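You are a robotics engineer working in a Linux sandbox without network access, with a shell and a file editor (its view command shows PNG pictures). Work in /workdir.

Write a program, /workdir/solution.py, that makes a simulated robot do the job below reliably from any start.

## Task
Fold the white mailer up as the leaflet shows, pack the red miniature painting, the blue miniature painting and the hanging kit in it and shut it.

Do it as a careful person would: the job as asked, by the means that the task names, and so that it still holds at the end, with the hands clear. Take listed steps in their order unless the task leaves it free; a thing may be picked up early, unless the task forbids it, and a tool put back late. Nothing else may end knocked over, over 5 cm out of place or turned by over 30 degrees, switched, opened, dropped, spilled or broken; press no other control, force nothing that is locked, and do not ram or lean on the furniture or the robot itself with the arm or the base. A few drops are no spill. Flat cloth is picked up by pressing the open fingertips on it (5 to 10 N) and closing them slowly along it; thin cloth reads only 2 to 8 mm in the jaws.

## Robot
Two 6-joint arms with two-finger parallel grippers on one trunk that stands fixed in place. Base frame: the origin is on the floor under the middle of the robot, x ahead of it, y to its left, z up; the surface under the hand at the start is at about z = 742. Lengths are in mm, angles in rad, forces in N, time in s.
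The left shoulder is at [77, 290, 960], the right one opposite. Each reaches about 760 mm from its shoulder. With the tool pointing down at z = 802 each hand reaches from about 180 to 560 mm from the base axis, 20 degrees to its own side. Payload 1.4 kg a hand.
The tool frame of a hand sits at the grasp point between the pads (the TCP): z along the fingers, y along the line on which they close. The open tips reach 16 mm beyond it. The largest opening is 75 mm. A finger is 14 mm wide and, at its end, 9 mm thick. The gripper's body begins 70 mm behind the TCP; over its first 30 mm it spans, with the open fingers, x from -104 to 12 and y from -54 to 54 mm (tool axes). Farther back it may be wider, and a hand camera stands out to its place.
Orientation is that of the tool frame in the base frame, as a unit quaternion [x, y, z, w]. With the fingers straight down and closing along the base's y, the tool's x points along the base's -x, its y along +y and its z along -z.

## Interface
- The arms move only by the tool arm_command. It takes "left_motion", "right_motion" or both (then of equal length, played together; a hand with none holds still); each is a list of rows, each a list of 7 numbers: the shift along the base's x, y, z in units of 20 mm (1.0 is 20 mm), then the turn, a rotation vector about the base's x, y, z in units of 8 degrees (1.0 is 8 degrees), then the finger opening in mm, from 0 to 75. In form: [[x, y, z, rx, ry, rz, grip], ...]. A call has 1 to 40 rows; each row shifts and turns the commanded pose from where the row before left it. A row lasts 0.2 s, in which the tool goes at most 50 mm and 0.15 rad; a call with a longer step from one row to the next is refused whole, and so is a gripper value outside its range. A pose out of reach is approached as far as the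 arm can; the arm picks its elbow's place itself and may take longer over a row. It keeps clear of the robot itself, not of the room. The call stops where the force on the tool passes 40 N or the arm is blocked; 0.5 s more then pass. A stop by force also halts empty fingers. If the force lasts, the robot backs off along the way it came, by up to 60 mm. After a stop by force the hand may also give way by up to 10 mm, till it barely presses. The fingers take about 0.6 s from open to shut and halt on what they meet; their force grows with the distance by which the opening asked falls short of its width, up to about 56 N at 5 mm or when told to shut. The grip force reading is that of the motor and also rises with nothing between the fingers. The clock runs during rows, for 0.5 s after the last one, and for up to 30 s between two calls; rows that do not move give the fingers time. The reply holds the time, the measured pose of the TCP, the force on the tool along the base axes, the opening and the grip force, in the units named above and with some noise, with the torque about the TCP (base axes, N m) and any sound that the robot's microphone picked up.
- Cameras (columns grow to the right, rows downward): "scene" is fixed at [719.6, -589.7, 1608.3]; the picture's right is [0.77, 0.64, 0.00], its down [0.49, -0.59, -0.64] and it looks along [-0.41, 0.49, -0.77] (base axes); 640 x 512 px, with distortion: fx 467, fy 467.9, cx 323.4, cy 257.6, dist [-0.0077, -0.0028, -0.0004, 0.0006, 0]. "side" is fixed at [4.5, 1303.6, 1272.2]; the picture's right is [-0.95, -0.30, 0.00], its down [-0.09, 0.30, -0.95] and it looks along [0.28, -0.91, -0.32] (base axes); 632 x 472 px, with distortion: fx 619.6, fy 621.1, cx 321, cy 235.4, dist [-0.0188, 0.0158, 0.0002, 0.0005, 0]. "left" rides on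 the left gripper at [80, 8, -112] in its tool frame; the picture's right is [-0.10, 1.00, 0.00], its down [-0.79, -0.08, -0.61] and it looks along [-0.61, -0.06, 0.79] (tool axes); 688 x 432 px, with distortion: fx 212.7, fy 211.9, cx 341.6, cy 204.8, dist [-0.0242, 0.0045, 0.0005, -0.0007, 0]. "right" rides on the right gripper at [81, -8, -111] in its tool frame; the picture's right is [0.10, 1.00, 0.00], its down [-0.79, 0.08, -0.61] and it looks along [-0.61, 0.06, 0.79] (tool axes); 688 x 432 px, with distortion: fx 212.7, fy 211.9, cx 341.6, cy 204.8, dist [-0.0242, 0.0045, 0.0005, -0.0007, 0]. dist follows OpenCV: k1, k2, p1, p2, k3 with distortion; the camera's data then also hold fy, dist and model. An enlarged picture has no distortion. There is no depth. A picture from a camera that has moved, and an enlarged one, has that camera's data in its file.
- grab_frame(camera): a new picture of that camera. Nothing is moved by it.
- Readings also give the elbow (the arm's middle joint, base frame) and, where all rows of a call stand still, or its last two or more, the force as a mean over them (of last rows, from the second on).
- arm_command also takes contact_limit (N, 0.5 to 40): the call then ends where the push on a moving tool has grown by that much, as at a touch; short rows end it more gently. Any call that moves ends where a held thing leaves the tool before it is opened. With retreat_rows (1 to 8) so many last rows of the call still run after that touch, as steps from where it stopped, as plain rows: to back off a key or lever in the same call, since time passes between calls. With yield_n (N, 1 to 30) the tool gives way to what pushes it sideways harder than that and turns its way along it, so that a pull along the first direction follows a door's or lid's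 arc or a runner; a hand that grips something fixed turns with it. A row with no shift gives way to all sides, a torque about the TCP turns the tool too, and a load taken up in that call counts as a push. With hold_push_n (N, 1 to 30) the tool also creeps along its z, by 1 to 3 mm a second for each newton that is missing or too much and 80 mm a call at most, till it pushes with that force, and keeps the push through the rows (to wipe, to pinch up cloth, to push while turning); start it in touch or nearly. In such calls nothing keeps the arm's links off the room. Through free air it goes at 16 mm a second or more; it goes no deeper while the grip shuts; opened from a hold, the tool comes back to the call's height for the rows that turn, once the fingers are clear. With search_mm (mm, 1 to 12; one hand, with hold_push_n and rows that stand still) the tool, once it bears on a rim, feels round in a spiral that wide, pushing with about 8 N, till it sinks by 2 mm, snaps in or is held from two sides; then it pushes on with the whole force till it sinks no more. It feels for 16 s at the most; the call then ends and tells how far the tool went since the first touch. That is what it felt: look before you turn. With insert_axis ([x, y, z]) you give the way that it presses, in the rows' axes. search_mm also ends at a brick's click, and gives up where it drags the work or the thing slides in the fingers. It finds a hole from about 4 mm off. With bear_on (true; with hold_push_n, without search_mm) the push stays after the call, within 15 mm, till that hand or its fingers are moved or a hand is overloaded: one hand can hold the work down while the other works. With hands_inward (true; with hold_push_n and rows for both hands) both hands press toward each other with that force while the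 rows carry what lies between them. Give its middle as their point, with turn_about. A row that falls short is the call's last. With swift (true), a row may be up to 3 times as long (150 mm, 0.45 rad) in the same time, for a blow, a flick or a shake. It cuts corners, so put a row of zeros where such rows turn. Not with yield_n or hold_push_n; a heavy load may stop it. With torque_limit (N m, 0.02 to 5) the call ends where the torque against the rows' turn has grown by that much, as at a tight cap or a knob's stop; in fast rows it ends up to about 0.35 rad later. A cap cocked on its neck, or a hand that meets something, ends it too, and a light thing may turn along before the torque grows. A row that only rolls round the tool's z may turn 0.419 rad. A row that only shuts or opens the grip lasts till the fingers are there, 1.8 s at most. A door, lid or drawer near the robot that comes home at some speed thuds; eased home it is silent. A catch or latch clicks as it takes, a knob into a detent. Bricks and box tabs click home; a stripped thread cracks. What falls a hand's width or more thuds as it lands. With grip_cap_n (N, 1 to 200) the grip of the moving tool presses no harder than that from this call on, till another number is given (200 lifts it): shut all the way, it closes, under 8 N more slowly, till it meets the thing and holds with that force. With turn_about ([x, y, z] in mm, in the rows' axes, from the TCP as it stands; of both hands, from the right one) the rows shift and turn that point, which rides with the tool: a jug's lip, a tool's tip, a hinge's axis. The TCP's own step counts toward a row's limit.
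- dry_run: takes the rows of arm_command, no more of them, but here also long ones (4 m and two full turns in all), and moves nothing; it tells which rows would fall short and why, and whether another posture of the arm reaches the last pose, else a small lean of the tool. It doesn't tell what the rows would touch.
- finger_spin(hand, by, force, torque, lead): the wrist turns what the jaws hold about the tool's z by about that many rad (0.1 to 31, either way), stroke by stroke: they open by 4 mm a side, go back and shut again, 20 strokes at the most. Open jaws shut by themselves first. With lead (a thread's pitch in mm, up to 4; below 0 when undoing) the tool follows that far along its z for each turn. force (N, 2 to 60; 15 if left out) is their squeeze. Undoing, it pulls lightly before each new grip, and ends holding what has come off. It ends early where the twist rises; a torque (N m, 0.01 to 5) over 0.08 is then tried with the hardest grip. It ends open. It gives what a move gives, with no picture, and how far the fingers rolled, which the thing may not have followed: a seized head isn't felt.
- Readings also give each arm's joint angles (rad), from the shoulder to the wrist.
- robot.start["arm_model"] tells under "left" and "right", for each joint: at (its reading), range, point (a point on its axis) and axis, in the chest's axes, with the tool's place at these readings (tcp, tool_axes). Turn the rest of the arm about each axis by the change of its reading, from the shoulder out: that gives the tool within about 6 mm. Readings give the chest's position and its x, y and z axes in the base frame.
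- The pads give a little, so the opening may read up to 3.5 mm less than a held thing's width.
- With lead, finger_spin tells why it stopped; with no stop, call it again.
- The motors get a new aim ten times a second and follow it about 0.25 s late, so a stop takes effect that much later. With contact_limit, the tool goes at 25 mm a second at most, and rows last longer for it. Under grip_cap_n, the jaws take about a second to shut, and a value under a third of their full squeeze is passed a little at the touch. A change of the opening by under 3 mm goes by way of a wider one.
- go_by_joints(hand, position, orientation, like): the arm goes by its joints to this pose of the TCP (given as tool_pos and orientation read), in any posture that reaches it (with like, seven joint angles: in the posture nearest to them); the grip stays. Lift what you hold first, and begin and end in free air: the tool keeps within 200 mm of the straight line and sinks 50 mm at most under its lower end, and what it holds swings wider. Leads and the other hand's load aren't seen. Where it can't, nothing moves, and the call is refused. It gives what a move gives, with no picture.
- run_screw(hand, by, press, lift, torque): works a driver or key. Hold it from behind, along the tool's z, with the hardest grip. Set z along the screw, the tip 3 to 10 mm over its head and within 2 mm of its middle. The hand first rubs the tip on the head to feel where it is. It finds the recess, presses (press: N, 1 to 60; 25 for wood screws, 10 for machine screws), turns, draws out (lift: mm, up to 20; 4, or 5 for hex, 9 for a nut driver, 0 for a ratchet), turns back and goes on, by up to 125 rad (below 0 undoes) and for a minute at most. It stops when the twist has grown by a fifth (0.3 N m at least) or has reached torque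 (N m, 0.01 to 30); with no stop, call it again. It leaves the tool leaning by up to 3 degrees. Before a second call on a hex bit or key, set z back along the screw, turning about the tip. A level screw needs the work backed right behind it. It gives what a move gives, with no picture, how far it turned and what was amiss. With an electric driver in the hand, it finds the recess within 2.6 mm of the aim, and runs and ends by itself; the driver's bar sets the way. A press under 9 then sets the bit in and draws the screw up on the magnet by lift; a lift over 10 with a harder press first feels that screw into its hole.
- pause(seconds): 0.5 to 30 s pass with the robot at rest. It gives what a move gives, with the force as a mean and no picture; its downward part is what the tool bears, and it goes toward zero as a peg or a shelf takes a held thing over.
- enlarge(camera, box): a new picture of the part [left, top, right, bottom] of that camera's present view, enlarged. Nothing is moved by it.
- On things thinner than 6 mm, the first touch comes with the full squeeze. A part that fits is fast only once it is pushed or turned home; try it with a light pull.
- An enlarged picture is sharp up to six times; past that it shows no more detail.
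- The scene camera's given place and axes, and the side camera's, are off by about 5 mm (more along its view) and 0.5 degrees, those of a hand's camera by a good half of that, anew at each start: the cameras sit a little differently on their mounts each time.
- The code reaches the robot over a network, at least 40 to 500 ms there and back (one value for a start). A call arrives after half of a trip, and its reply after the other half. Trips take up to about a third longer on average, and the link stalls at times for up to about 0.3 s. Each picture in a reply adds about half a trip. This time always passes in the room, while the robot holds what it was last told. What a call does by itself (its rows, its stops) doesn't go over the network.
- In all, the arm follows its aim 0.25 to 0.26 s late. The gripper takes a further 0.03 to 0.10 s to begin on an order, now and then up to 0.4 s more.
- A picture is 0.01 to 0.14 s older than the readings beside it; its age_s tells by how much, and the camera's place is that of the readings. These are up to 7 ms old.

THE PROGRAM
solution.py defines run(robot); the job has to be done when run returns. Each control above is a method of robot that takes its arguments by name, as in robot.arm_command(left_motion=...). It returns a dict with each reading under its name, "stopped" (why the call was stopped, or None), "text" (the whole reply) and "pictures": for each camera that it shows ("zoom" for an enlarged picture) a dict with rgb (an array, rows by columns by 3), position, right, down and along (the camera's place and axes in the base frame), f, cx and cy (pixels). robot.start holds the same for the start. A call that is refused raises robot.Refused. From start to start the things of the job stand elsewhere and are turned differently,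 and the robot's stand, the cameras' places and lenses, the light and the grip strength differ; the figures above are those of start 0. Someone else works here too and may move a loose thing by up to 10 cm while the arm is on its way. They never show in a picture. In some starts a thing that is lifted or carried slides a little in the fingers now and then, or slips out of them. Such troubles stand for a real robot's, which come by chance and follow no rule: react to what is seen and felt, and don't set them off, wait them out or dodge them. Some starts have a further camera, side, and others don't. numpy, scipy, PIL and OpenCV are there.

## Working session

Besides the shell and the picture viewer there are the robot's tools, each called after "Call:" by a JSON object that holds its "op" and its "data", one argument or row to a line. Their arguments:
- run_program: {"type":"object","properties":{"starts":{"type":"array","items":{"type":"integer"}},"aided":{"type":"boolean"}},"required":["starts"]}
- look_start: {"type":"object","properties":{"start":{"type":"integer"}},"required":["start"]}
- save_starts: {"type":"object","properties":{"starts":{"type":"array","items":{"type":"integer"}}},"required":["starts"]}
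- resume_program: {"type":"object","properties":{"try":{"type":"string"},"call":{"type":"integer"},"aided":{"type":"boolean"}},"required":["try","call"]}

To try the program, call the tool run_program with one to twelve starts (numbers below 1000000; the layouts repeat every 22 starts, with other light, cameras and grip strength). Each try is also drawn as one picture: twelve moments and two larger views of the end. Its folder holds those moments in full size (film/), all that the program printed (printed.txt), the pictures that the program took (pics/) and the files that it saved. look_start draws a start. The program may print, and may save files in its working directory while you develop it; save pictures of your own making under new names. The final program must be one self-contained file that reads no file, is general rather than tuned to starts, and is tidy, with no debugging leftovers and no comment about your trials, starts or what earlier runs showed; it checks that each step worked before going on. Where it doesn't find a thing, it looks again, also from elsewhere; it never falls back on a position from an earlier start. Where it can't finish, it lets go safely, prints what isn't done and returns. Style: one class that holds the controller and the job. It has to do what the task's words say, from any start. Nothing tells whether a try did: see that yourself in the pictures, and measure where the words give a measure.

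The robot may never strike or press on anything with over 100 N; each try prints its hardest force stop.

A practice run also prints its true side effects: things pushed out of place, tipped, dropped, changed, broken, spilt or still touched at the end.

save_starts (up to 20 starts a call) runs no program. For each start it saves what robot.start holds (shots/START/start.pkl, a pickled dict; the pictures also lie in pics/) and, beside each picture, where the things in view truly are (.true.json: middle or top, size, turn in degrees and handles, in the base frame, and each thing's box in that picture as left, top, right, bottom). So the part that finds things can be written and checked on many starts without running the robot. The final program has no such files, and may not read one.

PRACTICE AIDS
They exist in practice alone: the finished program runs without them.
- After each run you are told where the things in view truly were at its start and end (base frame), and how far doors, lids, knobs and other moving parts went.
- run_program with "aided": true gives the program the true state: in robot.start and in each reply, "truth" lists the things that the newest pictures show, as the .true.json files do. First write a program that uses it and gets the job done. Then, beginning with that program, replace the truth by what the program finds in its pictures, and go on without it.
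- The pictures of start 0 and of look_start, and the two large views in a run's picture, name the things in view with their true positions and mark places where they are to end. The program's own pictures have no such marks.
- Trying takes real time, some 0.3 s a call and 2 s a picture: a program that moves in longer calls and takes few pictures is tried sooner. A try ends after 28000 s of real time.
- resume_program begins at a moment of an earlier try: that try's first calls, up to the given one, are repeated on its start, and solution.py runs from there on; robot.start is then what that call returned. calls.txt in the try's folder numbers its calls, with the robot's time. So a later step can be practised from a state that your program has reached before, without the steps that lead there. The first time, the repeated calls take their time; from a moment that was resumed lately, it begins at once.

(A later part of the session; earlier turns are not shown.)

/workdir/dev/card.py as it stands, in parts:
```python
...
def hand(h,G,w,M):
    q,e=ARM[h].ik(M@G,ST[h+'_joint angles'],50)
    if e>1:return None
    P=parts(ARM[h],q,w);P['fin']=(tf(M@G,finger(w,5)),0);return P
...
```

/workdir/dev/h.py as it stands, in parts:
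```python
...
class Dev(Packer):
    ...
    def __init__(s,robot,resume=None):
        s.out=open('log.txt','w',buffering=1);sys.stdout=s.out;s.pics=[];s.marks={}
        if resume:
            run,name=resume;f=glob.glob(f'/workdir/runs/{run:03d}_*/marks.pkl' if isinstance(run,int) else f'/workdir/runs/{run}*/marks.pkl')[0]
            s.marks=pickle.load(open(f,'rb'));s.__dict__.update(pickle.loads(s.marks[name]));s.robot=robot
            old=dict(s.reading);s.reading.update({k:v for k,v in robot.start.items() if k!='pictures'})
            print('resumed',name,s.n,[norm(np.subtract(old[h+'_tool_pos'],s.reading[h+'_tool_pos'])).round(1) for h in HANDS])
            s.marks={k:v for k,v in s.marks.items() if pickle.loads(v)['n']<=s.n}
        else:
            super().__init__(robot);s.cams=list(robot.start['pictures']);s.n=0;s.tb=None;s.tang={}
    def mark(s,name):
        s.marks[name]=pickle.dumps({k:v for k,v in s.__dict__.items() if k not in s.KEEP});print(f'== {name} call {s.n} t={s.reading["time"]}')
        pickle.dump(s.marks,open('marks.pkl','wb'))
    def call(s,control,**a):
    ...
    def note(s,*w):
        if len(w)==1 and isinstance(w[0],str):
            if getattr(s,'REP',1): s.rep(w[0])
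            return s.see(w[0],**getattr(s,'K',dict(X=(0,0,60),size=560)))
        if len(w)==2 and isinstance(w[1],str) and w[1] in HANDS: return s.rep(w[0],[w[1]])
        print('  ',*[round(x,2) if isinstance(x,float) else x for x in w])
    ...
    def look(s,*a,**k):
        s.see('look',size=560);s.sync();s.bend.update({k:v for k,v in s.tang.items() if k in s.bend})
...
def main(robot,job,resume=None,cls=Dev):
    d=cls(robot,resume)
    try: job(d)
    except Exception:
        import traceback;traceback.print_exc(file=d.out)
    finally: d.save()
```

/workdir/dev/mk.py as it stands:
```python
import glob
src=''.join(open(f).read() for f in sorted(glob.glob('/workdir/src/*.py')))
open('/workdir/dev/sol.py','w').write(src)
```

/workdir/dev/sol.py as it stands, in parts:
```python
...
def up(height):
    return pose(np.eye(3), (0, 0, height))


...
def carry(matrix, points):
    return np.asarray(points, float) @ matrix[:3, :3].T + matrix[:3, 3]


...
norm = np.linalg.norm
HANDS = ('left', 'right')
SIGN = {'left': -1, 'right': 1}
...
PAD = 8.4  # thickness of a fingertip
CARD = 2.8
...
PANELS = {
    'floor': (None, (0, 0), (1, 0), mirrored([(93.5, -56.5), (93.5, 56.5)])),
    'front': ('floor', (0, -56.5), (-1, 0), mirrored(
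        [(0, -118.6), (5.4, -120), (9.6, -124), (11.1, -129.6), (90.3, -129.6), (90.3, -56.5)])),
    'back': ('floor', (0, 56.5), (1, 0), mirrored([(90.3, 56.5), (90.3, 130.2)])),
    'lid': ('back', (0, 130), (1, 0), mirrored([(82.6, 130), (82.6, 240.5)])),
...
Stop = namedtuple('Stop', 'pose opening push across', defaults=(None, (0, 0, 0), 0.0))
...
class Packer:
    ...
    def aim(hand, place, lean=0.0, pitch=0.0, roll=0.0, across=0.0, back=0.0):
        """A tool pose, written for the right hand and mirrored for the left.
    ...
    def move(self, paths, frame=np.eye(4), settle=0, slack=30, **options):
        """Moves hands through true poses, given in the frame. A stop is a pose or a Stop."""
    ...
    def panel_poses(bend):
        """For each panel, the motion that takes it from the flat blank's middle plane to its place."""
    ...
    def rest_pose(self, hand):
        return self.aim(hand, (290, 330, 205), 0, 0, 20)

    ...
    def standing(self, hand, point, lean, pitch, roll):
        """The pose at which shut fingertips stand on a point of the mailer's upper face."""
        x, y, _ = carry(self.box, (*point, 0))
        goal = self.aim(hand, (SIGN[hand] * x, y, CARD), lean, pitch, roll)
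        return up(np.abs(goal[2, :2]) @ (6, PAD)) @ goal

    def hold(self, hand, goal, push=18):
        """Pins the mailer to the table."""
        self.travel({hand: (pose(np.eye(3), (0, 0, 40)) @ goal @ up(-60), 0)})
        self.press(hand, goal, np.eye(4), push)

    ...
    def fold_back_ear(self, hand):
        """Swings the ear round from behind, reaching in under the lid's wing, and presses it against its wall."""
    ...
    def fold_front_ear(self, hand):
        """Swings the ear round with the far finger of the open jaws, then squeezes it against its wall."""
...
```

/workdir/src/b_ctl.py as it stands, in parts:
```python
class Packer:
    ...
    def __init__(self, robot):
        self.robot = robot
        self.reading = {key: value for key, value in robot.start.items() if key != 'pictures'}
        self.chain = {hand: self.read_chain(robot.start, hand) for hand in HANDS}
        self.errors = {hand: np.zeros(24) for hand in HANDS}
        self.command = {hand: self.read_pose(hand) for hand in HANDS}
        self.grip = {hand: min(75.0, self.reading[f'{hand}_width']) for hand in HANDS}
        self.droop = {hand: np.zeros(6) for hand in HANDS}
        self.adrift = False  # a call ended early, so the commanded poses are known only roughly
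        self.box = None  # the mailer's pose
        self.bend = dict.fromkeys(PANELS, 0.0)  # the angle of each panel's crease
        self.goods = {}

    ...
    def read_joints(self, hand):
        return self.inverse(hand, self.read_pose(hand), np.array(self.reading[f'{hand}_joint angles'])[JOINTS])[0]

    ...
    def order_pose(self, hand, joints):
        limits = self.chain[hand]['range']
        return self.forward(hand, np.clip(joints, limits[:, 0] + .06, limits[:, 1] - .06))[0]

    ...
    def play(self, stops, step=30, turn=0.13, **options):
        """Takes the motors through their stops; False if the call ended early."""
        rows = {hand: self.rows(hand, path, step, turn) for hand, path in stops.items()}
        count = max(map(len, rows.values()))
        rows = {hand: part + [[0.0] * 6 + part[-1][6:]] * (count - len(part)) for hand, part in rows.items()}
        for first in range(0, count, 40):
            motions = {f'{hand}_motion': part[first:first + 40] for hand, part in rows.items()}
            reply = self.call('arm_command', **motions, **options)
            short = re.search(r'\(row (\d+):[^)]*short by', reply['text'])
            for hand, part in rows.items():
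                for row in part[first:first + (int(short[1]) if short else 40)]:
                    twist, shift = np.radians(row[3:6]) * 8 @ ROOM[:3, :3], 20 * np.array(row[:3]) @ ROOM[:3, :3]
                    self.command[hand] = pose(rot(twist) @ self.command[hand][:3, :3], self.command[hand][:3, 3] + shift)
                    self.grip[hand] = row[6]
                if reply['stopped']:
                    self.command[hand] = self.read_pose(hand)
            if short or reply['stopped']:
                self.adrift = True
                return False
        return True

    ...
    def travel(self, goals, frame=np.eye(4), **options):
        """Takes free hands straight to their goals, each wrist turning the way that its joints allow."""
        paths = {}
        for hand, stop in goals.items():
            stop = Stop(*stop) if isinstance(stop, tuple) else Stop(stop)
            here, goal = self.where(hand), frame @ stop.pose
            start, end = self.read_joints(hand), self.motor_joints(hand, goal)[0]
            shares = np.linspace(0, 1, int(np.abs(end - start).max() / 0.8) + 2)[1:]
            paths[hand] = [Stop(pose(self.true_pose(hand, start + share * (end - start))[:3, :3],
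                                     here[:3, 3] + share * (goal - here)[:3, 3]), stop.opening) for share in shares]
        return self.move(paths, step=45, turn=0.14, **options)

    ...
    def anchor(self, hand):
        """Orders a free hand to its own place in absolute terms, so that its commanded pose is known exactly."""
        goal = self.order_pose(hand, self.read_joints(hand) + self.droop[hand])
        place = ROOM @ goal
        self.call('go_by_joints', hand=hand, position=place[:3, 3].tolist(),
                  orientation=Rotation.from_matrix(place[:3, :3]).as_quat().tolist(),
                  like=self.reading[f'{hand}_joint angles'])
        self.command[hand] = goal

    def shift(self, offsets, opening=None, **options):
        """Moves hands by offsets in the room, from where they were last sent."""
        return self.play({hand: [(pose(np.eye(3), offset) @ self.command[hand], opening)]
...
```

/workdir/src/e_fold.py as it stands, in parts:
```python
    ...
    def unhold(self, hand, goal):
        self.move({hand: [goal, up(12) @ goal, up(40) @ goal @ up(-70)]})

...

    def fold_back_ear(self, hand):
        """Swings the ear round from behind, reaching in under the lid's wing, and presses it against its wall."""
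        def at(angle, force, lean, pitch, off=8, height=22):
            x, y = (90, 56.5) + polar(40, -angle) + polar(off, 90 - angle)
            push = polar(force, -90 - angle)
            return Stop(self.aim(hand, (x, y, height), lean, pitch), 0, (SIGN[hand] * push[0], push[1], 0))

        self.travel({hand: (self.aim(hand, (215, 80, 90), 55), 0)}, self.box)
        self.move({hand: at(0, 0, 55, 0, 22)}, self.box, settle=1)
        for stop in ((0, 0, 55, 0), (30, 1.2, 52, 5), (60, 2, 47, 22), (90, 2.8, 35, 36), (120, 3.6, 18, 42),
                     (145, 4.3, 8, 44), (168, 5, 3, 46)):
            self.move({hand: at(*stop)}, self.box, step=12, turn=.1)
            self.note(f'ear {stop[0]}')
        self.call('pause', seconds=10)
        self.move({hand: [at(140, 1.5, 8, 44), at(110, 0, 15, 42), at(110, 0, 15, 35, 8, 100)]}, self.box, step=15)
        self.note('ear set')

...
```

View /tmp/v.png

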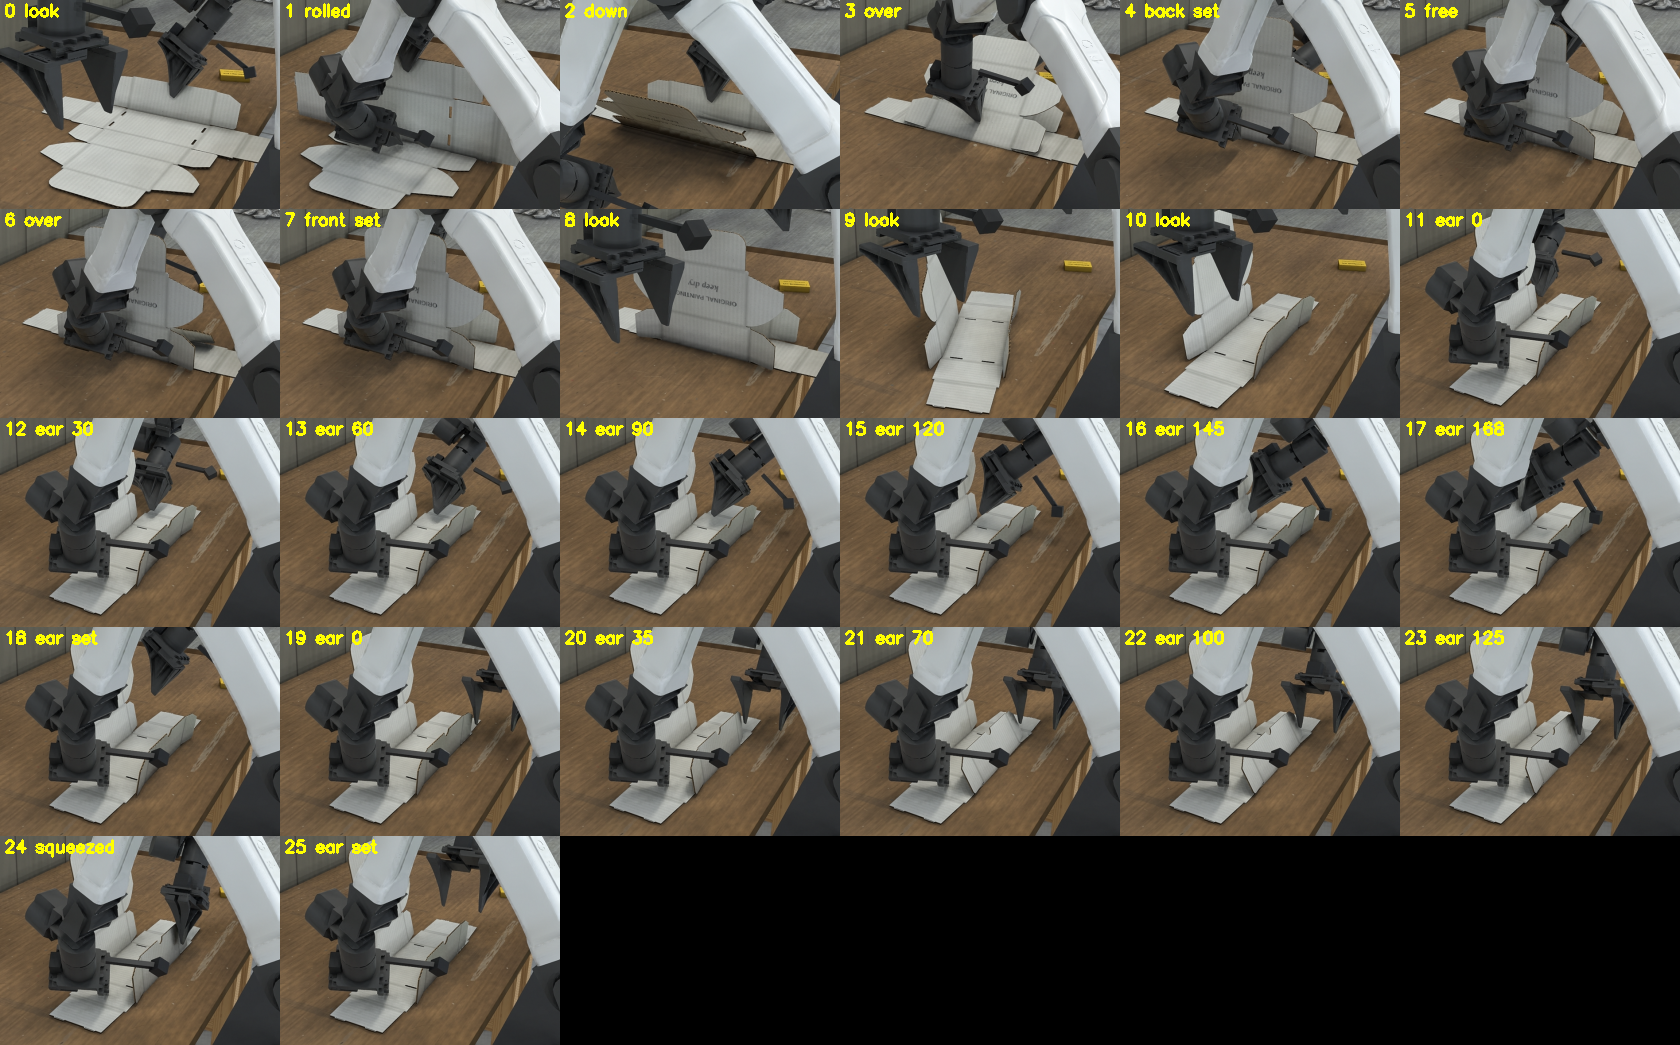

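```bash
cd /workdir; python3 - <<'E'
s=open('src/b_ctl.py').read()
s=s.replace("""        for hand, stop in goals.items():
            stop = Stop(*stop) if isinstance(stop, tuple) else Stop(stop)
            here, goal""","""        for hand, stop in goals.items():
            expected = self.order_pose(hand, self.read_joints(hand) + self.droop[hand])
            if hand in self.adrift or norm((expected - self.command[hand])[:3, 3]) > 8:
                self.anchor(hand)
            stop = Stop(*stop) if isinstance(stop, tuple) else Stop(stop)
            here, goal""")
s=s.replace("""                self.adrift = True
""","""                self.adrift |= set(stops)
""")
s=s.replace("""        self.command[hand] = goal

    def shift""","""        self.command[hand] = goal
        self.adrift -= {hand}

    def shift""")
s=s.replace("""        self.adrift = False  # a call ended early, so the commanded poses are known only roughly""","""        self.adrift = set()  # hands whose call ended early, so that their commanded pose is known only roughly""")
open('src/b_ctl.py','w').write(s)
s=open('dev/h.py').read()
s=s.replace("""            old=dict(s.reading);""","""            if not isinstance(s.adrift,set): s.adrift=set(HANDS)
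            old=dict(s.reading);""")
open('dev/h.py','w').write(s)
E
cat > solution.py <<'E'
import sys; sys.path.insert(0,'/workdir/dev')
from h import *
def run(robot): main(robot,job,('047_start16','std'))
def job(d):
    d.REP=1;d.K=dict(X=(60,0,40),size=330);d.cams=['scene']
    d.travel({h:d.rest_pose(h) for h in HANDS});d.look()
    g=d.standing('left',(-130,0),35,15,-20);d.hold('left',g,24);d.mark('held')
    d.fold_back_ear('right');d.mark('rbe')
    d.fold_front_ear('right');d.mark('rfe')
E
cd dev; python3 mk.py; python3 dry.py
```

```text
dry ok, seconds 49
```

Call:
{"op": "resume_program", "data": {
  "try": "047_start16",
  "call": 182,
  "aided": true
}}

```text
start 16: the program ran to its end; ended at 468 s after 48 calls; force stops 0; side effects: art mailer left side is still touched; picture: runs/048_start16/film.png
truly, at the start (base frame, mm): white mailer middle [402.0, -49.0, 743.0], turned -135.0 degrees; red miniature painting middle [449.0, 318.0, 750.0], turned -33.0 degrees; white mailer inside top [405.0, -52.0, 745.0], turned -135.0 degrees; blue miniature painting middle [315.0, 251.0, 750.0], turned 2.0 degrees; hanging kit middle [384.0, -348.0, 750.0], turned 81.0 degrees; white mailer right outer wall middle [310.0, -140.0, 743.0], turned to -0.0 degrees (shut 90.0, open 0.0); white mailer right wall top middle [281.0, -168.0, 743.0], turned to 0.0 degrees (shut 90.0, open 0.0); white mailer right front ear middle [256.0, -64.0, 743.0], turned to -0.0 degrees (shut 90.0, open 0.0); white mailer right inner wall middle [253.0, -195.0, 743.0], turned to 0.0 degrees (shut 90.0, open 0.0); white mailer right back ear middle [384.0, -195.0, 743.0], turned to 0.0 degrees (shut 90.0, open 0.0); white mailer left front ear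 middle [420.0, 97.0, 743.0], turned to -0.0 degrees (shut 90.0, open 0.0); white mailer front wall middle [337.0, 17.0, 743.0], turned to 0.0 degrees (shut 90.0, open 0.0); white mailer back wall middle [468.0, -115.0, 743.0], turned to -0.0 degrees (shut 90.0, open 0.0); white mailer left wall top middle [523.0, 70.0, 743.0], turned to 0.0 degrees (shut 90.0, open 0.0); white mailer right lid wing middle [453.0, -256.0, 743.0], turned to 0.0 degrees (shut 90.0, open 0.0); white mailer left outer wall middle [495.0, 42.0, 743.0], turned to -0.0 degrees (shut 90.0, open 0.0)
truly, at the end (base frame, mm): white mailer middle [420.0, -20.0, 744.0], turned -86.0 degrees; red miniature painting middle [360.0, 397.0, 750.0], turned -20.0 degrees; white mailer inside top [424.0, -19.0, 745.0], turned -86.0 degrees; blue miniature painting middle [478.0, 397.0, 750.0], turned -20.0 degrees; hanging kit middle [351.0, -540.0, 750.0], turned 19.0 degrees; white mailer left outer wall middle [411.0, 110.0, 743.0], turned to -0.0 degrees (shut 90.0, open 0.0); white mailer left wall top middle [409.0, 150.0, 743.0], turned to 0.6 degrees (shut 90.0, open 0.0); white mailer left front ear middle [351.0, 91.0, 778.0], turned to -5.8 degrees (shut 90.0, open 0.0); white mailer left inner wall middle [406.0, 189.0, 744.0], turned to -0.0 degrees (shut 90.0, open 0.0); white mailer left back ear middle [482.0, 99.0, 777.0], turned to -13.9 degrees (shut 90.0, open 0.0); white mailer right front ear middle [370.0, -139.0, 779.0], turned to 1.5 degrees (shut 90.0, open 0.0); white mailer front wall middle [361.0, -24.0, 780.0], turned to 86.1 degrees (shut 90.0, open 0.0); white mailer left lid wing middle [493.0, 95.0, 869.0], turned to 0.3 degrees (shut 90.0, open 0.0); white mailer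 right back ear middle [465.0, -105.0, 783.0], turned to 94.7 degrees (shut 90.0, open 0.0); white mailer back wall middle [484.0, -15.0, 779.0], turned to 78.7 degrees (shut 90.0, open 0.0); white mailer right outer wall middle [429.0, -149.0, 744.0], turned to -0.1 degrees (shut 90.0, open 0.0)
truly, parts that move: white mailer right outer wall turns from 90 (shut) to 0 (open) degrees: -0 at the start, -3.3 to 0.7 on the way, -0.1 at the end; white mailer right wall top turns from 90 (shut) to 0 (open) degrees: 0 at the start, 0 to 2.2 on the way, 1.2 at the end; white mailer right front ear turns from 90 (shut) to 0 (open) degrees: -0 at the start, -17.6 to 10.5 on the way, 1.5 at the end; white mailer right inner wall turns from 90 (shut) to 0 (open) degrees: 0 at the start, 0 to 0.1 on the way, 0.1 at the end; white mailer right back ear turns from 90 (shut) to 0 (open) degrees: 0 at the start, -29.5 to 158.4 on the way, 94.7 at the end; white mailer left front ear turns from 90 (shut) to 0 (open) degrees: -0 at the start, -17.6 to -0 on the way, -5.8 at the end; white mailer front wall turns from 90 (shut) to 0 (open) degrees: 0 at the start, 0 to 144.4 on the way, 86.1 at the end; white mailer back wall turns from 90 (shut) to 0 (open) degrees: -0 at the start, -0 to 148.6 on the way, 78.7 at the end
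```

```bash
cd /workdir; ./v all 6 280 | cut -c1-170 | sed 's/l:\[.*w0.0 r:/r:/'
```

```text
/workdir/runs/048_start16
resumed std 182 [np.float64(0.2), np.float64(0.5)]
    #0 look rfe=-6 rbe=-14 lfe=-6 F=84? B=80? lbe=-15? | dM [ 5.  -0.9 -0. ] 
== held call 192 t=411.7
[418] ear 0 r:[141.2  85.5  32.7] e[12.4 19.3  8.4] F[6.5 5.4 2.2] w0.1
    #1 ear 0 rfe=-6? rbe=-18 lfe=-6 F=84? B=80? lbe=-14 | dM [-0.  0. -0.] 
[420] ear 30 r:[143.5  64.2  37.5] e[18.8 25.4 13.2] F[10.4  4.6  4.9] w0.1
    #2 ear 30 rfe=-6 rbe=4 lfe=-6 F=84? B=80? lbe=-14 | dM [-0.  0. -0.] 
[422] ear 60 r:[113.2  23.9  30.8] e[3.8 6.3 5.9] F[ 0.8  4.3 -1.8] w0.1
    #3 ear 60 rfe=-6 rbe=62 lfe=-6 F=84? B=80? lbe=-14 | dM [-5.2  8.9  3. ] 
[424] ear 90 r:[88.7 13.7 26.3] e[ 3.6 -1.5 -4.7] F[ 1.7  0.  -1.1] w0.1
    #4 ear 90 rfe=-6 rbe=91 lfe=-6 F=84? B=80? lbe=-14 | dM [-5.2  8.9  3. ] 
[427] ear 120 r:[61.  29.9 37.3] e[ 5.6 -2.8 -7. ] F[ 2.6 -1.1 -2. ] w0.1
    #5 ear 120 rfe=-6 rbe=124 lfe=-6 F=84 B=79 lbe=-14 | dM [-5.2  8.9  3. ] 
[428] ear 145 r:[47.3 45.5 40.6] e[ 6.4 -4.3 -5.1] F[ 3.8 -3.3  0.2] w0.1
    #6 ear 145 rfe=-6 rbe=144 lfe=-6 F=84 B=72 lbe=-14 | dM [-5.2  8.9  3. ] tilt1
[430] ear 168 r:[43.2 61.1 41.2] e[ 3.5 -6.8 -5.9] F[ 3.3 -3.   1.3] w0.1
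    #7 ear 168 rfe=-6? rbe=158 lfe=-6 F=84 B=68 lbe=-14 | dM [-5.2  8.9  3. ] 
[445] ear set r:[ 83.1  15.8 100.4] e[-0.7 -1.6 -3.6] F[ 0.2 -1.  -4.7] w0.1
    #8 ear set rfe=-6 rbe=95 lfe=-6 F=84 B=68? lbe=-14 | dM [-5.2  8.9  4. ] 
== rbe call 212 t=445.0
[453] ear 0 r:[ 126.6 -103.6   33.8] e[ 0.4 -0.  -1.1] F[ 1.  -5.7  2.5] w74.8
    #9 ear 0 rfe=-6 rbe=95? lfe=-6 F=84 B=79? lbe=-14 | dM [-5.2  8.9  4. ] 
[455] ear 35 r:[122.6 -78.7  33.9] e[ 4.  -7.3 -3.1] F[-1.3  0.9 -0.1] w74.8
    #10 ear 35 rfe=5 rbe=95? lfe=-6 F=98 B=79? lbe=-14 | dM [-5.2  8.9  4. ] 
[457] ear 70 r:[113.1 -68.2  32.3] e[ 16.3 -10.8  -5.4] F[ 6.4 -4.4  0.3] w74.5
    #11 ear 70 ro=-3 rt=2 rfe=10 rbe=95 lfe=-6 F=115 B=79? lbe=-14 | dM [-5.2  9.9  4. ] tilt1
[459] ear 100 r:[ 88.9 -76.1  30.5] e[ 15.  -13.3  -7. ] F[ 4.9 -5.7  1.6] w74.5
    #12 ear 100 ro=-1 rt=1 rfe=5 rbe=95 lfe=-6 F=115 B=79? lbe=-14 | dM [-5.2  9.9  4. ] 
[460] ear 125 r:[ 67.7 -85.1  31.6] e[ 6.6 -5.9 -3.1] F[0.6 1.1 1.4] w74.8
    #13 ear 125 rt=1 rfe=3 rbe=95 lfe=-6 F=108 B=79? lbe=-14 | dM [-5.2  9.9  4. ] 
[465] squeezed r:[ 57.6 -59.   33.4] e[ 2.7 -4.1 -2.6] F[ 1.  -1.2  0.2] w0.0
    #14 squeezed rt=1 rfe=2 rbe=95 lfe=-6 F=95 B=79? lbe=-14 | dM [-5.2  9.9  4. ] 
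[468] ear set r:[ 52.3 -57.  110.3] e[-2.3 -2.8 -3.7] F[-1.6  4.4 -3.4] w74.9
    #15 ear set rt=1? rfe=2 rbe=95 lfe=-6 F=86 B=79 lbe=-14 | dM [-5.2 12.9  5. ] 
== rfe call 230 t=467.8
```

View /tmp/v.png

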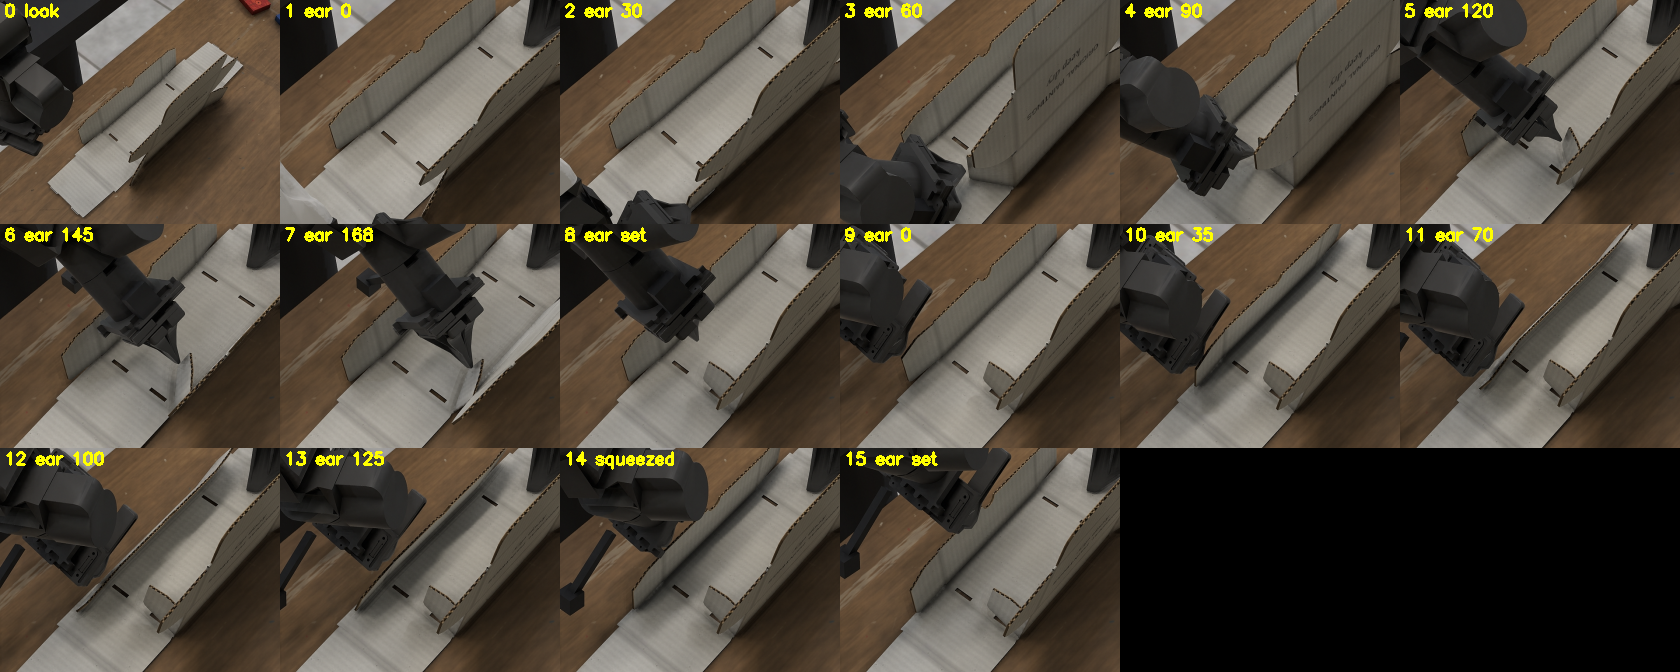

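```bash
cd /workdir; python3 - <<'E'
s=open('src/e_fold.py').read()
i=s.index("    def fold_back_ear")
s=s[:i]+'''    def touch(self, hand, point, normal, push, lean, pitch=0.0, roll=0.0):
        """A stop with the shut fingertips on a face with this normal, pushing into it; written for the right hand."""
        axes = self.aim('right', (0, 0, 0), lean, pitch, roll)[:3, :2]
        middle = point + axes @ (np.clip(3 * normal @ axes, -1, 1) * (6, PAD))
        return Stop(self.aim(hand, middle, lean, pitch, roll), 0, -push * normal * (SIGN[hand], 1, 1))

    def on_panel(self, hand, name, bend, x, y, off, push, *stance):
        """A stop on a panel's outer face, at a point of the flat blank; written for the right hand."""
        bend = {**self.bend, **{key.replace(hand, 'right'): self.bend[key] for key in PANELS if hand in key}, **bend}
        motion = self.panel_poses(bend)[name]
        return self.touch(hand, carry(motion, (x, y, -CARD / 2 - off)), -motion[:3, 2], push, *stance)

    def fold_ear(self, hand, wall):
        """Swings an ear round by pushing low on it, so that its wall hardly gives, and holds it overbent."""
        name, start = f'right {wall} ear', self.bend[f'{hand} {wall} ear']
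        side, roll, stances = {
            'back': (1, 0, ((55, 0), (52, 5), (47, 22), (35, 36), (18, 42), (8, 44), (3, 46))),
            'front': (-1, 90, ((35, 25), (38, 25), (45, 18), (48, 5), (46, -8), (44, -15), (42, -18)))}[wall]
        angles = (start, 30, 60, 90, 120, 145, 160)

        def at(step, off=0, force=1):
            push = force * (0.5 + angles[step] / 80)
            return self.on_panel(hand, name, {name: angles[step]}, 131, side * 72, off, push, *stances[step], roll)

        first = at(0, 14, 0).pose
        self.travel({hand: (up(25) @ first @ up(-80), 0)}, self.box)
        self.move({hand: first}, self.box, settle=1)
        for step in range(len(angles)):
            self.move({hand: at(step)}, self.box, step=12, turn=.1)
            self.note(f'ear {angles[step]:.0f}')
        self.call('pause', seconds=5)
        self.move({hand: [at(5, 0, .5), at(4, 0, 0), at(3, 6, 0), up(90) @ at(3, 6, 0).pose]}, self.box, step=15)
        self.note('ear set')
'''
open('src/e_fold.py','w').write(s)
E
cat > solution.py <<'E'
import sys; sys.path.insert(0,'/workdir/dev')
from h import *
def run(robot): main(robot,job,('047_start16','std'))
def job(d):
    d.REP=1;d.K=dict(X=(60,0,40),size=330);d.cams=['scene']
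    d.travel({h:d.rest_pose(h) for h in HANDS});d.look()
    g=d.standing('left',(-130,0),35,15,-20);d.hold('left',g,24);d.mark('held')
    d.fold_ear('right','back');d.mark('rbe')
    d.fold_ear('right','front');d.mark('rfe')
    d.unhold('left',g);d.travel({h:d.rest_pose(h) for h in HANDS});d.look()
    d.K=dict(X=(-60,0,40),size=330)
    g=d.standing('right',(130,0),35,15,-20);d.hold('right',g,24)
    d.fold_ear('left','back');d.mark('lbe')
    d.fold_ear('left','front');d.mark('lfe')
    d.unhold('right',g);d.travel({h:d.rest_pose(h) for h in HANDS});d.look();d.mark('ears')
E
cd dev; python3 mk.py; python3 dry.py
```

```text
  DRY ['job:13', 'fold_ear:863', 'travel:360'] {'left leaflet': (-14, '8/8')}
  DRY ['job:13', 'fold_ear:864'] {'left leaflet': (-20, '4/4')}
  DRY ['job:13', 'fold_ear:864'] {'left leaflet': (-20, '1/1')}
  DRY ['job:13', 'fold_ear:866'] {'left leaflet': (-14, '1/2')}
dry ok, seconds 111
```

Call:
{"op": "resume_program", "data": {
  "try": "047_start16",
  "call": 182,
  "aided": true
}}

```text
start 16: the program ran to its end; ended at 553 s after 102 calls; force stops 0; side effects: none; picture: runs/049_start16/film.png
truly, at the start (base frame, mm): white mailer middle [402.0, -49.0, 743.0], turned -135.0 degrees; red miniature painting middle [449.0, 318.0, 750.0], turned -33.0 degrees; white mailer inside top [405.0, -52.0, 745.0], turned -135.0 degrees; blue miniature painting middle [315.0, 251.0, 750.0], turned 2.0 degrees; hanging kit middle [384.0, -348.0, 750.0], turned 81.0 degrees; white mailer right outer wall middle [310.0, -140.0, 743.0], turned to -0.0 degrees (shut 90.0, open 0.0); white mailer right wall top middle [281.0, -168.0, 743.0], turned to 0.0 degrees (shut 90.0, open 0.0); white mailer right front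 ear middle [256.0, -64.0, 743.0], turned to -0.0 degrees (shut 90.0, open 0.0); white mailer right inner wall middle [253.0, -195.0, 743.0], turned to 0.0 degrees (shut 90.0, open 0.0); white mailer right back ear middle [384.0, -195.0, 743.0], turned to 0.0 degrees (shut 90.0, open 0.0); white mailer left front ear middle [420.0, 97.0, 743.0], turned to -0.0 degrees (shut 90.0, open 0.0); white mailer front wall middle [337.0, 17.0, 743.0], turned to 0.0 degrees (shut 90.0, open 0.0); white mailer back wall middle [468.0, -115.0, 743.0], turned to -0.0 degrees (shut 90.0, open 0.0); white mailer left wall top middle [523.0, 70.0, 743.0], turned to 0.0 degrees (shut 90.0, open 0.0); white mailer right lid wing middle [453.0, -256.0, 743.0], turned to 0.0 degrees (shut 90.0, open 0.0); white mailer left outer wall middle [495.0, 42.0, 743.0], turned to -0.0 degrees (shut 90.0, open 0.0)
truly, at the end (base frame, mm): white mailer middle [453.0, -27.0, 744.0], turned -93.0 degrees; red miniature painting middle [360.0, 397.0, 750.0], turned -20.0 degrees; white mailer inside top [457.0, -27.0, 745.0], turned -93.0 degrees; blue miniature painting middle [478.0, 397.0, 750.0], turned -20.0 degrees; hanging kit middle [351.0, -540.0, 750.0], turned 19.0 degrees; white mailer right front ear middle [391.0, -138.0, 779.0], turned to 8.6 degrees (shut 90.0, open 0.0); white mailer right inner wall middle [441.0, -235.0, 745.0], turned to 0.7 degrees (shut 90.0, open 0.0); white mailer right wall top middle [443.0, -196.0, 744.0], turned to 1.2 degrees (shut 90.0, open 0.0); white mailer right lid wing middle [519.0, -121.0, 873.0], turned to 72.5 degrees (shut 90.0, open 0.0); white mailer left inner wall middle [464.0, 182.0, 744.0], turned to 0.1 degrees (shut 90.0, open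 0.0); white mailer left front ear middle [405.0, 91.0, 779.0], turned to 9.9 degrees (shut 90.0, open 0.0); white mailer right outer wall middle [445.0, -156.0, 743.0], turned to -0.0 degrees (shut 90.0, open 0.0); white mailer left wall top middle [462.0, 143.0, 744.0], turned to 1.0 degrees (shut 90.0, open 0.0); white mailer right back ear middle [491.0, -122.0, 785.0], turned to 82.5 degrees (shut 90.0, open 0.0); white mailer left outer wall middle [460.0, 103.0, 743.0], turned to -0.0 degrees (shut 90.0, open 0.0); white mailer left lid wing middle [555.0, 77.0, 865.0], turned to 0.3 degrees (shut 90.0, open 0.0)
truly, parts that move: white mailer right outer wall turns from 90 (shut) to 0 (open) degrees: -0 at the start, -10.3 to 1.2 on the way, -0 at the end; white mailer right wall top turns from 90 (shut) to 0 (open) degrees: 0 at the start, 0 to 5.9 on the way, 1.2 at the end; white mailer right front ear turns from 90 (shut) to 0 (open) degrees: -0 at the start, -6 to 23.3 on the way, 8.6 at the end; white mailer right inner wall turns from 90 (shut) to 0 (open) degrees: 0 at the start, 0 to 1.6 on the way, 0.7 at the end; white mailer right back ear turns from 90 (shut) to 0 (open) degrees: 0 at the start, -14 to 141.1 on the way, 82.5 at the end; white mailer left front ear turns from 90 (shut) to 0 (open) degrees: -0 at the start, -7.1 to 23 on the way, 9.9 at the end; white mailer front wall turns from 90 (shut) to 0 (open) degrees: 0 at the start, 0 to 116.3 on the way, 86.2 at the end; white mailer back wall turns from 90 (shut) to 0 (open) degrees: -0 at the start, -0 to 84.6 on the way, 71.9 at the end
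```

```bash
cd /workdir; N=200 ./v all 8 220 | cut -c1-170 | grep -v '^\['
```

```text
/workdir/runs/049_start16
resumed std 182 [np.float64(0.2), np.float64(0.5)]
    #0 look rfe=-6 rbe=-14 lfe=-6 F=84? B=80? lbe=-15? | dM [ 5.  -0.9 -0. ] 
== held call 193 t=412.6
    #1 ear -14 rfe=-6? rbe=-3 lfe=-6 F=84? B=80? lbe=-14 | dM [ 1.  0. -0.] 
    #2 ear 30 rfe=-6 rbe=20 lfe=-6 F=84? B=80? lbe=-14 | dM [ 1.  0. -0.] tilt1
    #3 ear 60 rfe=-6 rbe=50 lfe=-6 F=84? B=80? lbe=-14 | dM [ 1.  0. -0.] tilt1
    #4 ear 90 rfe=-6 rbe=84 lfe=-6 F=84? B=80? rw=1 lo=4 lbe=-14 | dM [ 1.  0. -0.] tilt5
    #5 ear 120 ro=-2 rfe=-6 rbe=99 lfe=-7 F=84? B=84 lt=2 rw=1? lo=6 lbe=-14 | dM [-3.2  8.9  3. ] tilt7
    #6 ear 145 ro=-2 rfe=-6 rbe=122 lfe=-7 F=86 B=75 lt=2 rw=1? lo=2 lbe=-13 | dM [-3.2  8.9  3. ] tilt2
    #7 ear 160 ro=-2 rfe=-6 rbe=141 lfe=-7 F=86 B=74 lt=2 rw=1? lo=2 lbe=-13 | dM [-3.2  8.9  3. ] tilt2
    #8 ear set rfe=-6 rbe=83 lfe=-7 F=86? B=74? lt=2 rw=73 lbe=-13 | dM [-3.2  8.9  3. ] 
== rbe call 213 t=441.7
    #9 ear -6 rfe=-6 rbe=83 lfe=-7 F=86 B=74? lt=2 rw=73? lbe=-13 | dM [-3.2  8.9  3. ] 
    #10 ear 30 rfe=10 rbe=83 lfe=-7 F=88 B=74? lt=2 rw=73? lbe=-13 | dM [-3.2  8.9  3. ] 
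    #11 ear 60 rfe=23 rbe=83 lfe=-7 F=97 B=74? lt=2 rw=73? lbe=-13 | dM [-3.2  9.9  3. ] 
    #12 ear 90 ro=-6 rt=4 rfe=23 rbe=83 lfe=-7 F=107 B=74? lt=2 rw=73? lo=2 lbe=-13 | dM [-5.2 12.9  4. ] tilt2
    #13 ear 120 ro=-10 rt=6 rfe=23 ri=2 rbe=83 lfe=-7 F=116 B=74? lt=2 rw=73? lo=3 lbe=-13 | dM [-6.2 13.9  5. ] tilt3
    #14 ear 145 ro=-4 rt=2 rfe=11 ri=2? rbe=83 lfe=-7 F=115 B=74? lt=2 rw=73? lo=1 lbe=-13 | dM [-6.2 13.9  5. ] tilt1
    #15 ear 160 ro=-3 rt=1 rfe=11 ri=2? rbe=83 lfe=-7 F=114 B=74? lt=2 rw=73? lo=1 lbe=-13 | dM [-6.2 13.9  5. ] tilt1
    #16 ear set rfe=10 ri=2? rbe=83 lfe=-7 F=86 B=74? lt=2 rw=73 lbe=-13 | dM [-6.3 18.9  6. ] 
== rfe call 232 t=469.6
    #17 look rfe=10 rbe=83 lfe=-7 F=86? B=74? lt=1 rw=73 lbe=-13? | dM [-6.3 18.9  7. ] 
    #18 ear -13 rfe=10 rbe=83 lfe=-6? F=86? B=77? lt=1 rw=73 L=-1? lbe=-3 | dM [-1.   0.1  0. ] 
    #19 ear 30 rfe=10 rbe=83 lfe=-6 F=86? B=77? lt=1 rw=73? L=-1? lbe=20 | dM [0. 0. 0.] tilt1
    #20 ear 60 ro=1 rfe=10 rbe=83 lfe=-6 F=86? B=77? lt=1 rw=73? L=-1? lbe=50 | dM [0. 0. 0.] tilt1
    #21 ear 90 rfe=10 rbe=83 lfe=-6 F=86? B=77? lt=1 rw=73? L=-1? lbe=88 | dM [0. 0. 0.] tilt1
    #22 ear 120 rfe=10 rbe=83 lfe=-6 F=86? B=83 lt=1 rw=73? L=-1? lbe=123 | dM [0. 0. 0.] 
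    #23 ear 145 rfe=10 rbe=83 lfe=-6 F=86 B=74 lt=1 rw=73? L=-1? lbe=150 | dM [0. 0. 0.] 
    #24 ear 160 rfe=10 rbe=83 lfe=-6 F=86 B=72 lt=1 rw=73? L=-1? lbe=165 | dM [0. 0. 0.] 
    #25 ear set rfe=10 rbe=83 lfe=-6 F=86? B=72? lt=1 rw=73? L=-1 lbe=98 | dM [0. 0. 0.] 
== lbe call 261 t=516.8
    #26 ear -7 rfe=10 rbe=83 lfe=-4 F=86 B=72? lt=1 rw=73? L=-1? lbe=98 | dM [0. 0. 0.] 
    #27 ear 30 rfe=10 rbe=83 lfe=23 F=96 B=72? lt=1 rw=73? L=-1? lbe=98 | dM [0. 0. 0.] 
    #28 ear 60 rfe=10 rbe=83 lfe=23 F=98 B=72? lt=1 rw=73? L=-1? lbe=98 | dM [ 2.7  6.8 -3. ] 
    #29 ear 90 rt=1 rfe=10 rbe=83 lfe=22 F=100 B=72? lt=2 rw=73? lo=-2 L=-1? lbe=97 | dM [ 8.  18.3 -7. ] tilt1
    #30 ear 120 rt=2 rfe=10 rbe=83 lfe=16 F=103 B=72? lt=1 rw=73? lo=-2 L=-1? lbe=97 | dM [10.7 25.  -9. ] 
    #31 ear 145 rt=2 rfe=9 rbe=83 lfe=15 F=101 B=72? lt=1 rw=72 lo=-1 L=-1? lbe=97 | dM [10.7 25.  -9. ] 
    #32 ear 160 rt=2 rfe=9 rbe=82 lfe=15 F=102 B=72? lt=1 rw=72 lo=-1 L=-1? lbe=97 | dM [10.7 25.  -9. ] 
    #33 ear set rt=2 rfe=9 rbe=82 lfe=10 F=86 B=72? lt=1 rw=72 L=-1? lbe=97 | dM [10.8 26.  -9. ] 
== lfe call 281 t=546.3
    #34 look rt=1 rfe=9 rbe=82 lfe=10 F=86? B=72? lt=1 rw=72 L=-1? lbe=97? | dM [10.8 26.  -9. ] 
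== ears call 284 t=552.7
```

View /tmp/v.png

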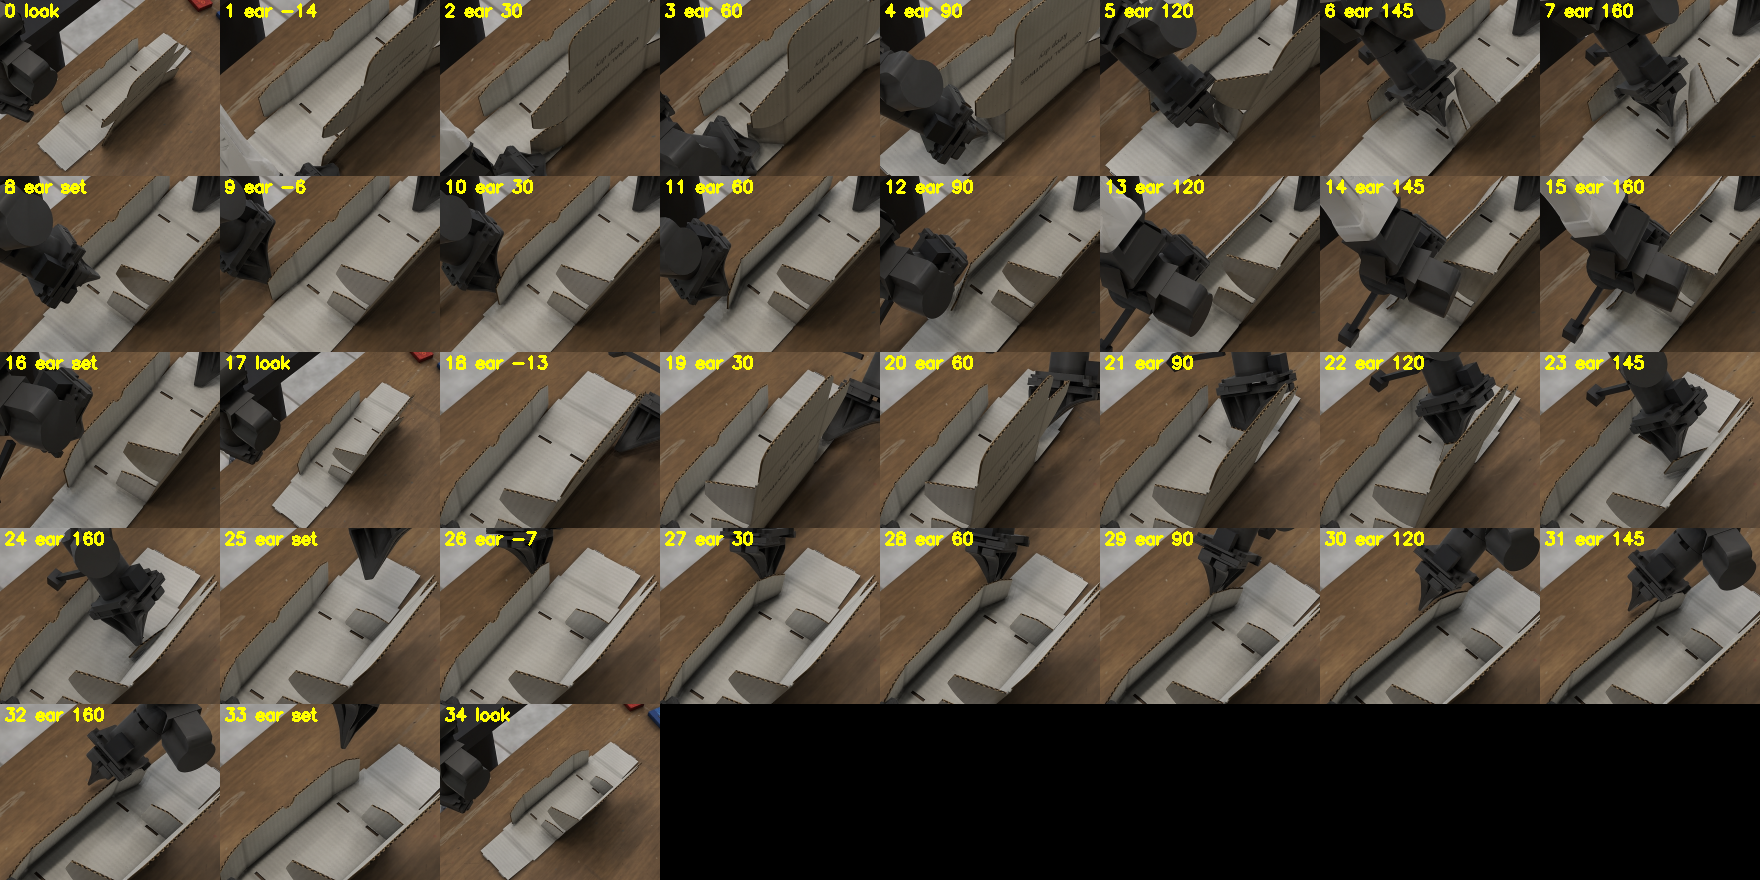

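```bash
cd /workdir; N=200 ./v 4,5,10,11,26,27 3 600 | grep -E '^\[|#' | sed -E 's/ (lt|rt|rw|L|lo|ri)=[-0-9]+\??//g' | awk 'NR>=2 && NR<=27' | sed 's/l:\[.*w0.[01] r:/r:/' | cut -c1-150;  grep -E '^\[5(2|3)' runs/049*/log.txt | cut -c1-90
```

```text
[419] ear -14 r:[128.4  74.7  13.2] e[-1.9 -1.6 -3.8] F[-1.1 -6.6  2.4] w0.0
    #1 ear -14 rfe=-6? rbe=-3 lfe=-6 F=84? B=80? lbe=-14 | dM [ 1.  0. -0.] 
[421] ear 30 r:[129.8  51.2  16.3] e[ 0.7  8.5 -0.3] F[-0.3  3.9 -0.3] w0.0
    #2 ear 30 rfe=-6 rbe=20 lfe=-6 F=84? B=80? lbe=-14 | dM [ 1.  0. -0.] tilt1
[423] ear 60 r:[120.7  32.9  17.9] e[ 6.6  6.6 -3.4] F[ 3.3  5.1 -2.8] w0.0
    #3 ear 60 rfe=-6 rbe=50 lfe=-6 F=84? B=80? lbe=-14 | dM [ 1.  0. -0.] tilt1
[426] ear 90 r:[100.5  31.   26.8] e[ 7.8  7.1 -1.7] F[ 1.2  6.2 -4.5] w0.0
    #4 ear 90 rfe=-6 rbe=84 lfe=-6 F=84? B=80? lbe=-14 | dM [ 1.  0. -0.] tilt5
[428] ear 120 r:[86.8 42.8 35.8] e[20.  11.7  3.5] F[ 5.6  3.5 -3. ] w0.0
    #5 ear 120 ro=-2 rfe=-6 rbe=99 lfe=-7 F=84? B=84 lbe=-14 | dM [-3.2  8.9  3. ] tilt7
[430] ear 145 r:[74.3 39.9 20.4] e[19.1 -2.  -5.3] F[ 8.  -4.6  3. ] w0.0
    #6 ear 145 ro=-2 rfe=-6 rbe=122 lfe=-7 F=86 B=75 lbe=-13 | dM [-3.2  8.9  3. ] tilt2
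[432] ear 160 r:[66.8 47.2 18.2] e[14.3 -4.8 -6.2] F[ 6.7 -5.9  2.2] w0.0
    #7 ear 160 ro=-2 rfe=-6 rbe=141 lfe=-7 F=86 B=74 lbe=-13 | dM [-3.2  8.9  3. ] tilt2
[442] ear set r:[107.3  24.3 112.6] e[ 1.3 -0.9 -3.3] F[-0.7  2.4  0.9] w0.0
    #8 ear set rfe=-6 rbe=83 lfe=-7 F=86? B=74? lbe=-13 | dM [-3.2  8.9  3. ] 
[448] ear -6 r:[127.8 -67.3  14.9] e[ 0.   0.3 -0.1] F[ 0.4 -1.5  1.8] w0.0
    #9 ear -6 rfe=-6 rbe=83 lfe=-7 F=86 B=74? lbe=-13 | dM [-3.2  8.9  3. ] 
[450] ear 30 r:[126.3 -43.9  15.2] e[ 0.5 -4.4 -1.5] F[ 1.3 -4.6  2.9] w0.0
    #10 ear 30 rfe=10 rbe=83 lfe=-7 F=88 B=74? lbe=-13 | dM [-3.2  8.9  3. ] 
[452] ear 60 r:[120.1 -34.6  13.5] e[ 9.8 -9.3 -5.3] F[ 4.2 -5.2  8.3] w0.0
    #11 ear 60 rfe=23 rbe=83 lfe=-7 F=97 B=74? lbe=-13 | dM [-3.2  9.9  3. ] 
[454] ear 90 r:[112.2 -29.8  13.1] e[ 22.  -14.1  -6.4] F[ 9.5 -8.4  5.7] w0.0
    #12 ear 90 ro=-6 rfe=23 rbe=83 lfe=-7 F=107 B=74? lbe=-13 | dM [-5.2 12.9  4. ] tilt2
[456] ear 120 r:[101.1 -34.1  14.7] e[ 33.8 -11.9  -2.1] F[12.5 -9.9  9.1] w0.0
    #13 ear 120 ro=-10 rfe=23 rbe=83 lfe=-7 F=116 B=74? lbe=-13 | dM [-6.2 13.9  5. ] tilt3
[525] ear -7 l:[-129.   -70.2   14.8] e[-1.3 -1.9  0.2] F[-0.9 -0.   2.5] w0.1 r:[132.4  -
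[527] ear 30 l:[-126.5  -49.1   12.1] e[ -1.9 -10.1  -4.4] F[ 0.5 -3.3  6.2] w0.1 r:[132.4
[529] ear 60 l:[-120.7  -39.9   10.5] e[-11.3 -15.3  -7.5] F[-5.5 -7.7  5.9] w0.1 r:[134.5
[531] ear 90 l:[-105.5  -32.7    9. ] e[-16.1 -18.1  -9.8] F[-5.7 -6.   2.6] w0.1 r:[137.6
[533] ear 120 l:[-85.4 -40.1  11.8] e[-18.7 -18.2  -4.2] F[-5.3 -7.7  3.5] w0.1 r:[138.8  
[534] ear 145 l:[-70.7 -51.8  14.3] e[-15.2 -11.7   1. ] F[-5.6 -5.5  3.8] w0.1 r:[139.1  
[536] ear 160 l:[-73.1 -54.4  14.9] e[-20.7  -2.1   2.7] F[-8.  -7.8  5. ] w0.1 r:[139.1  
```

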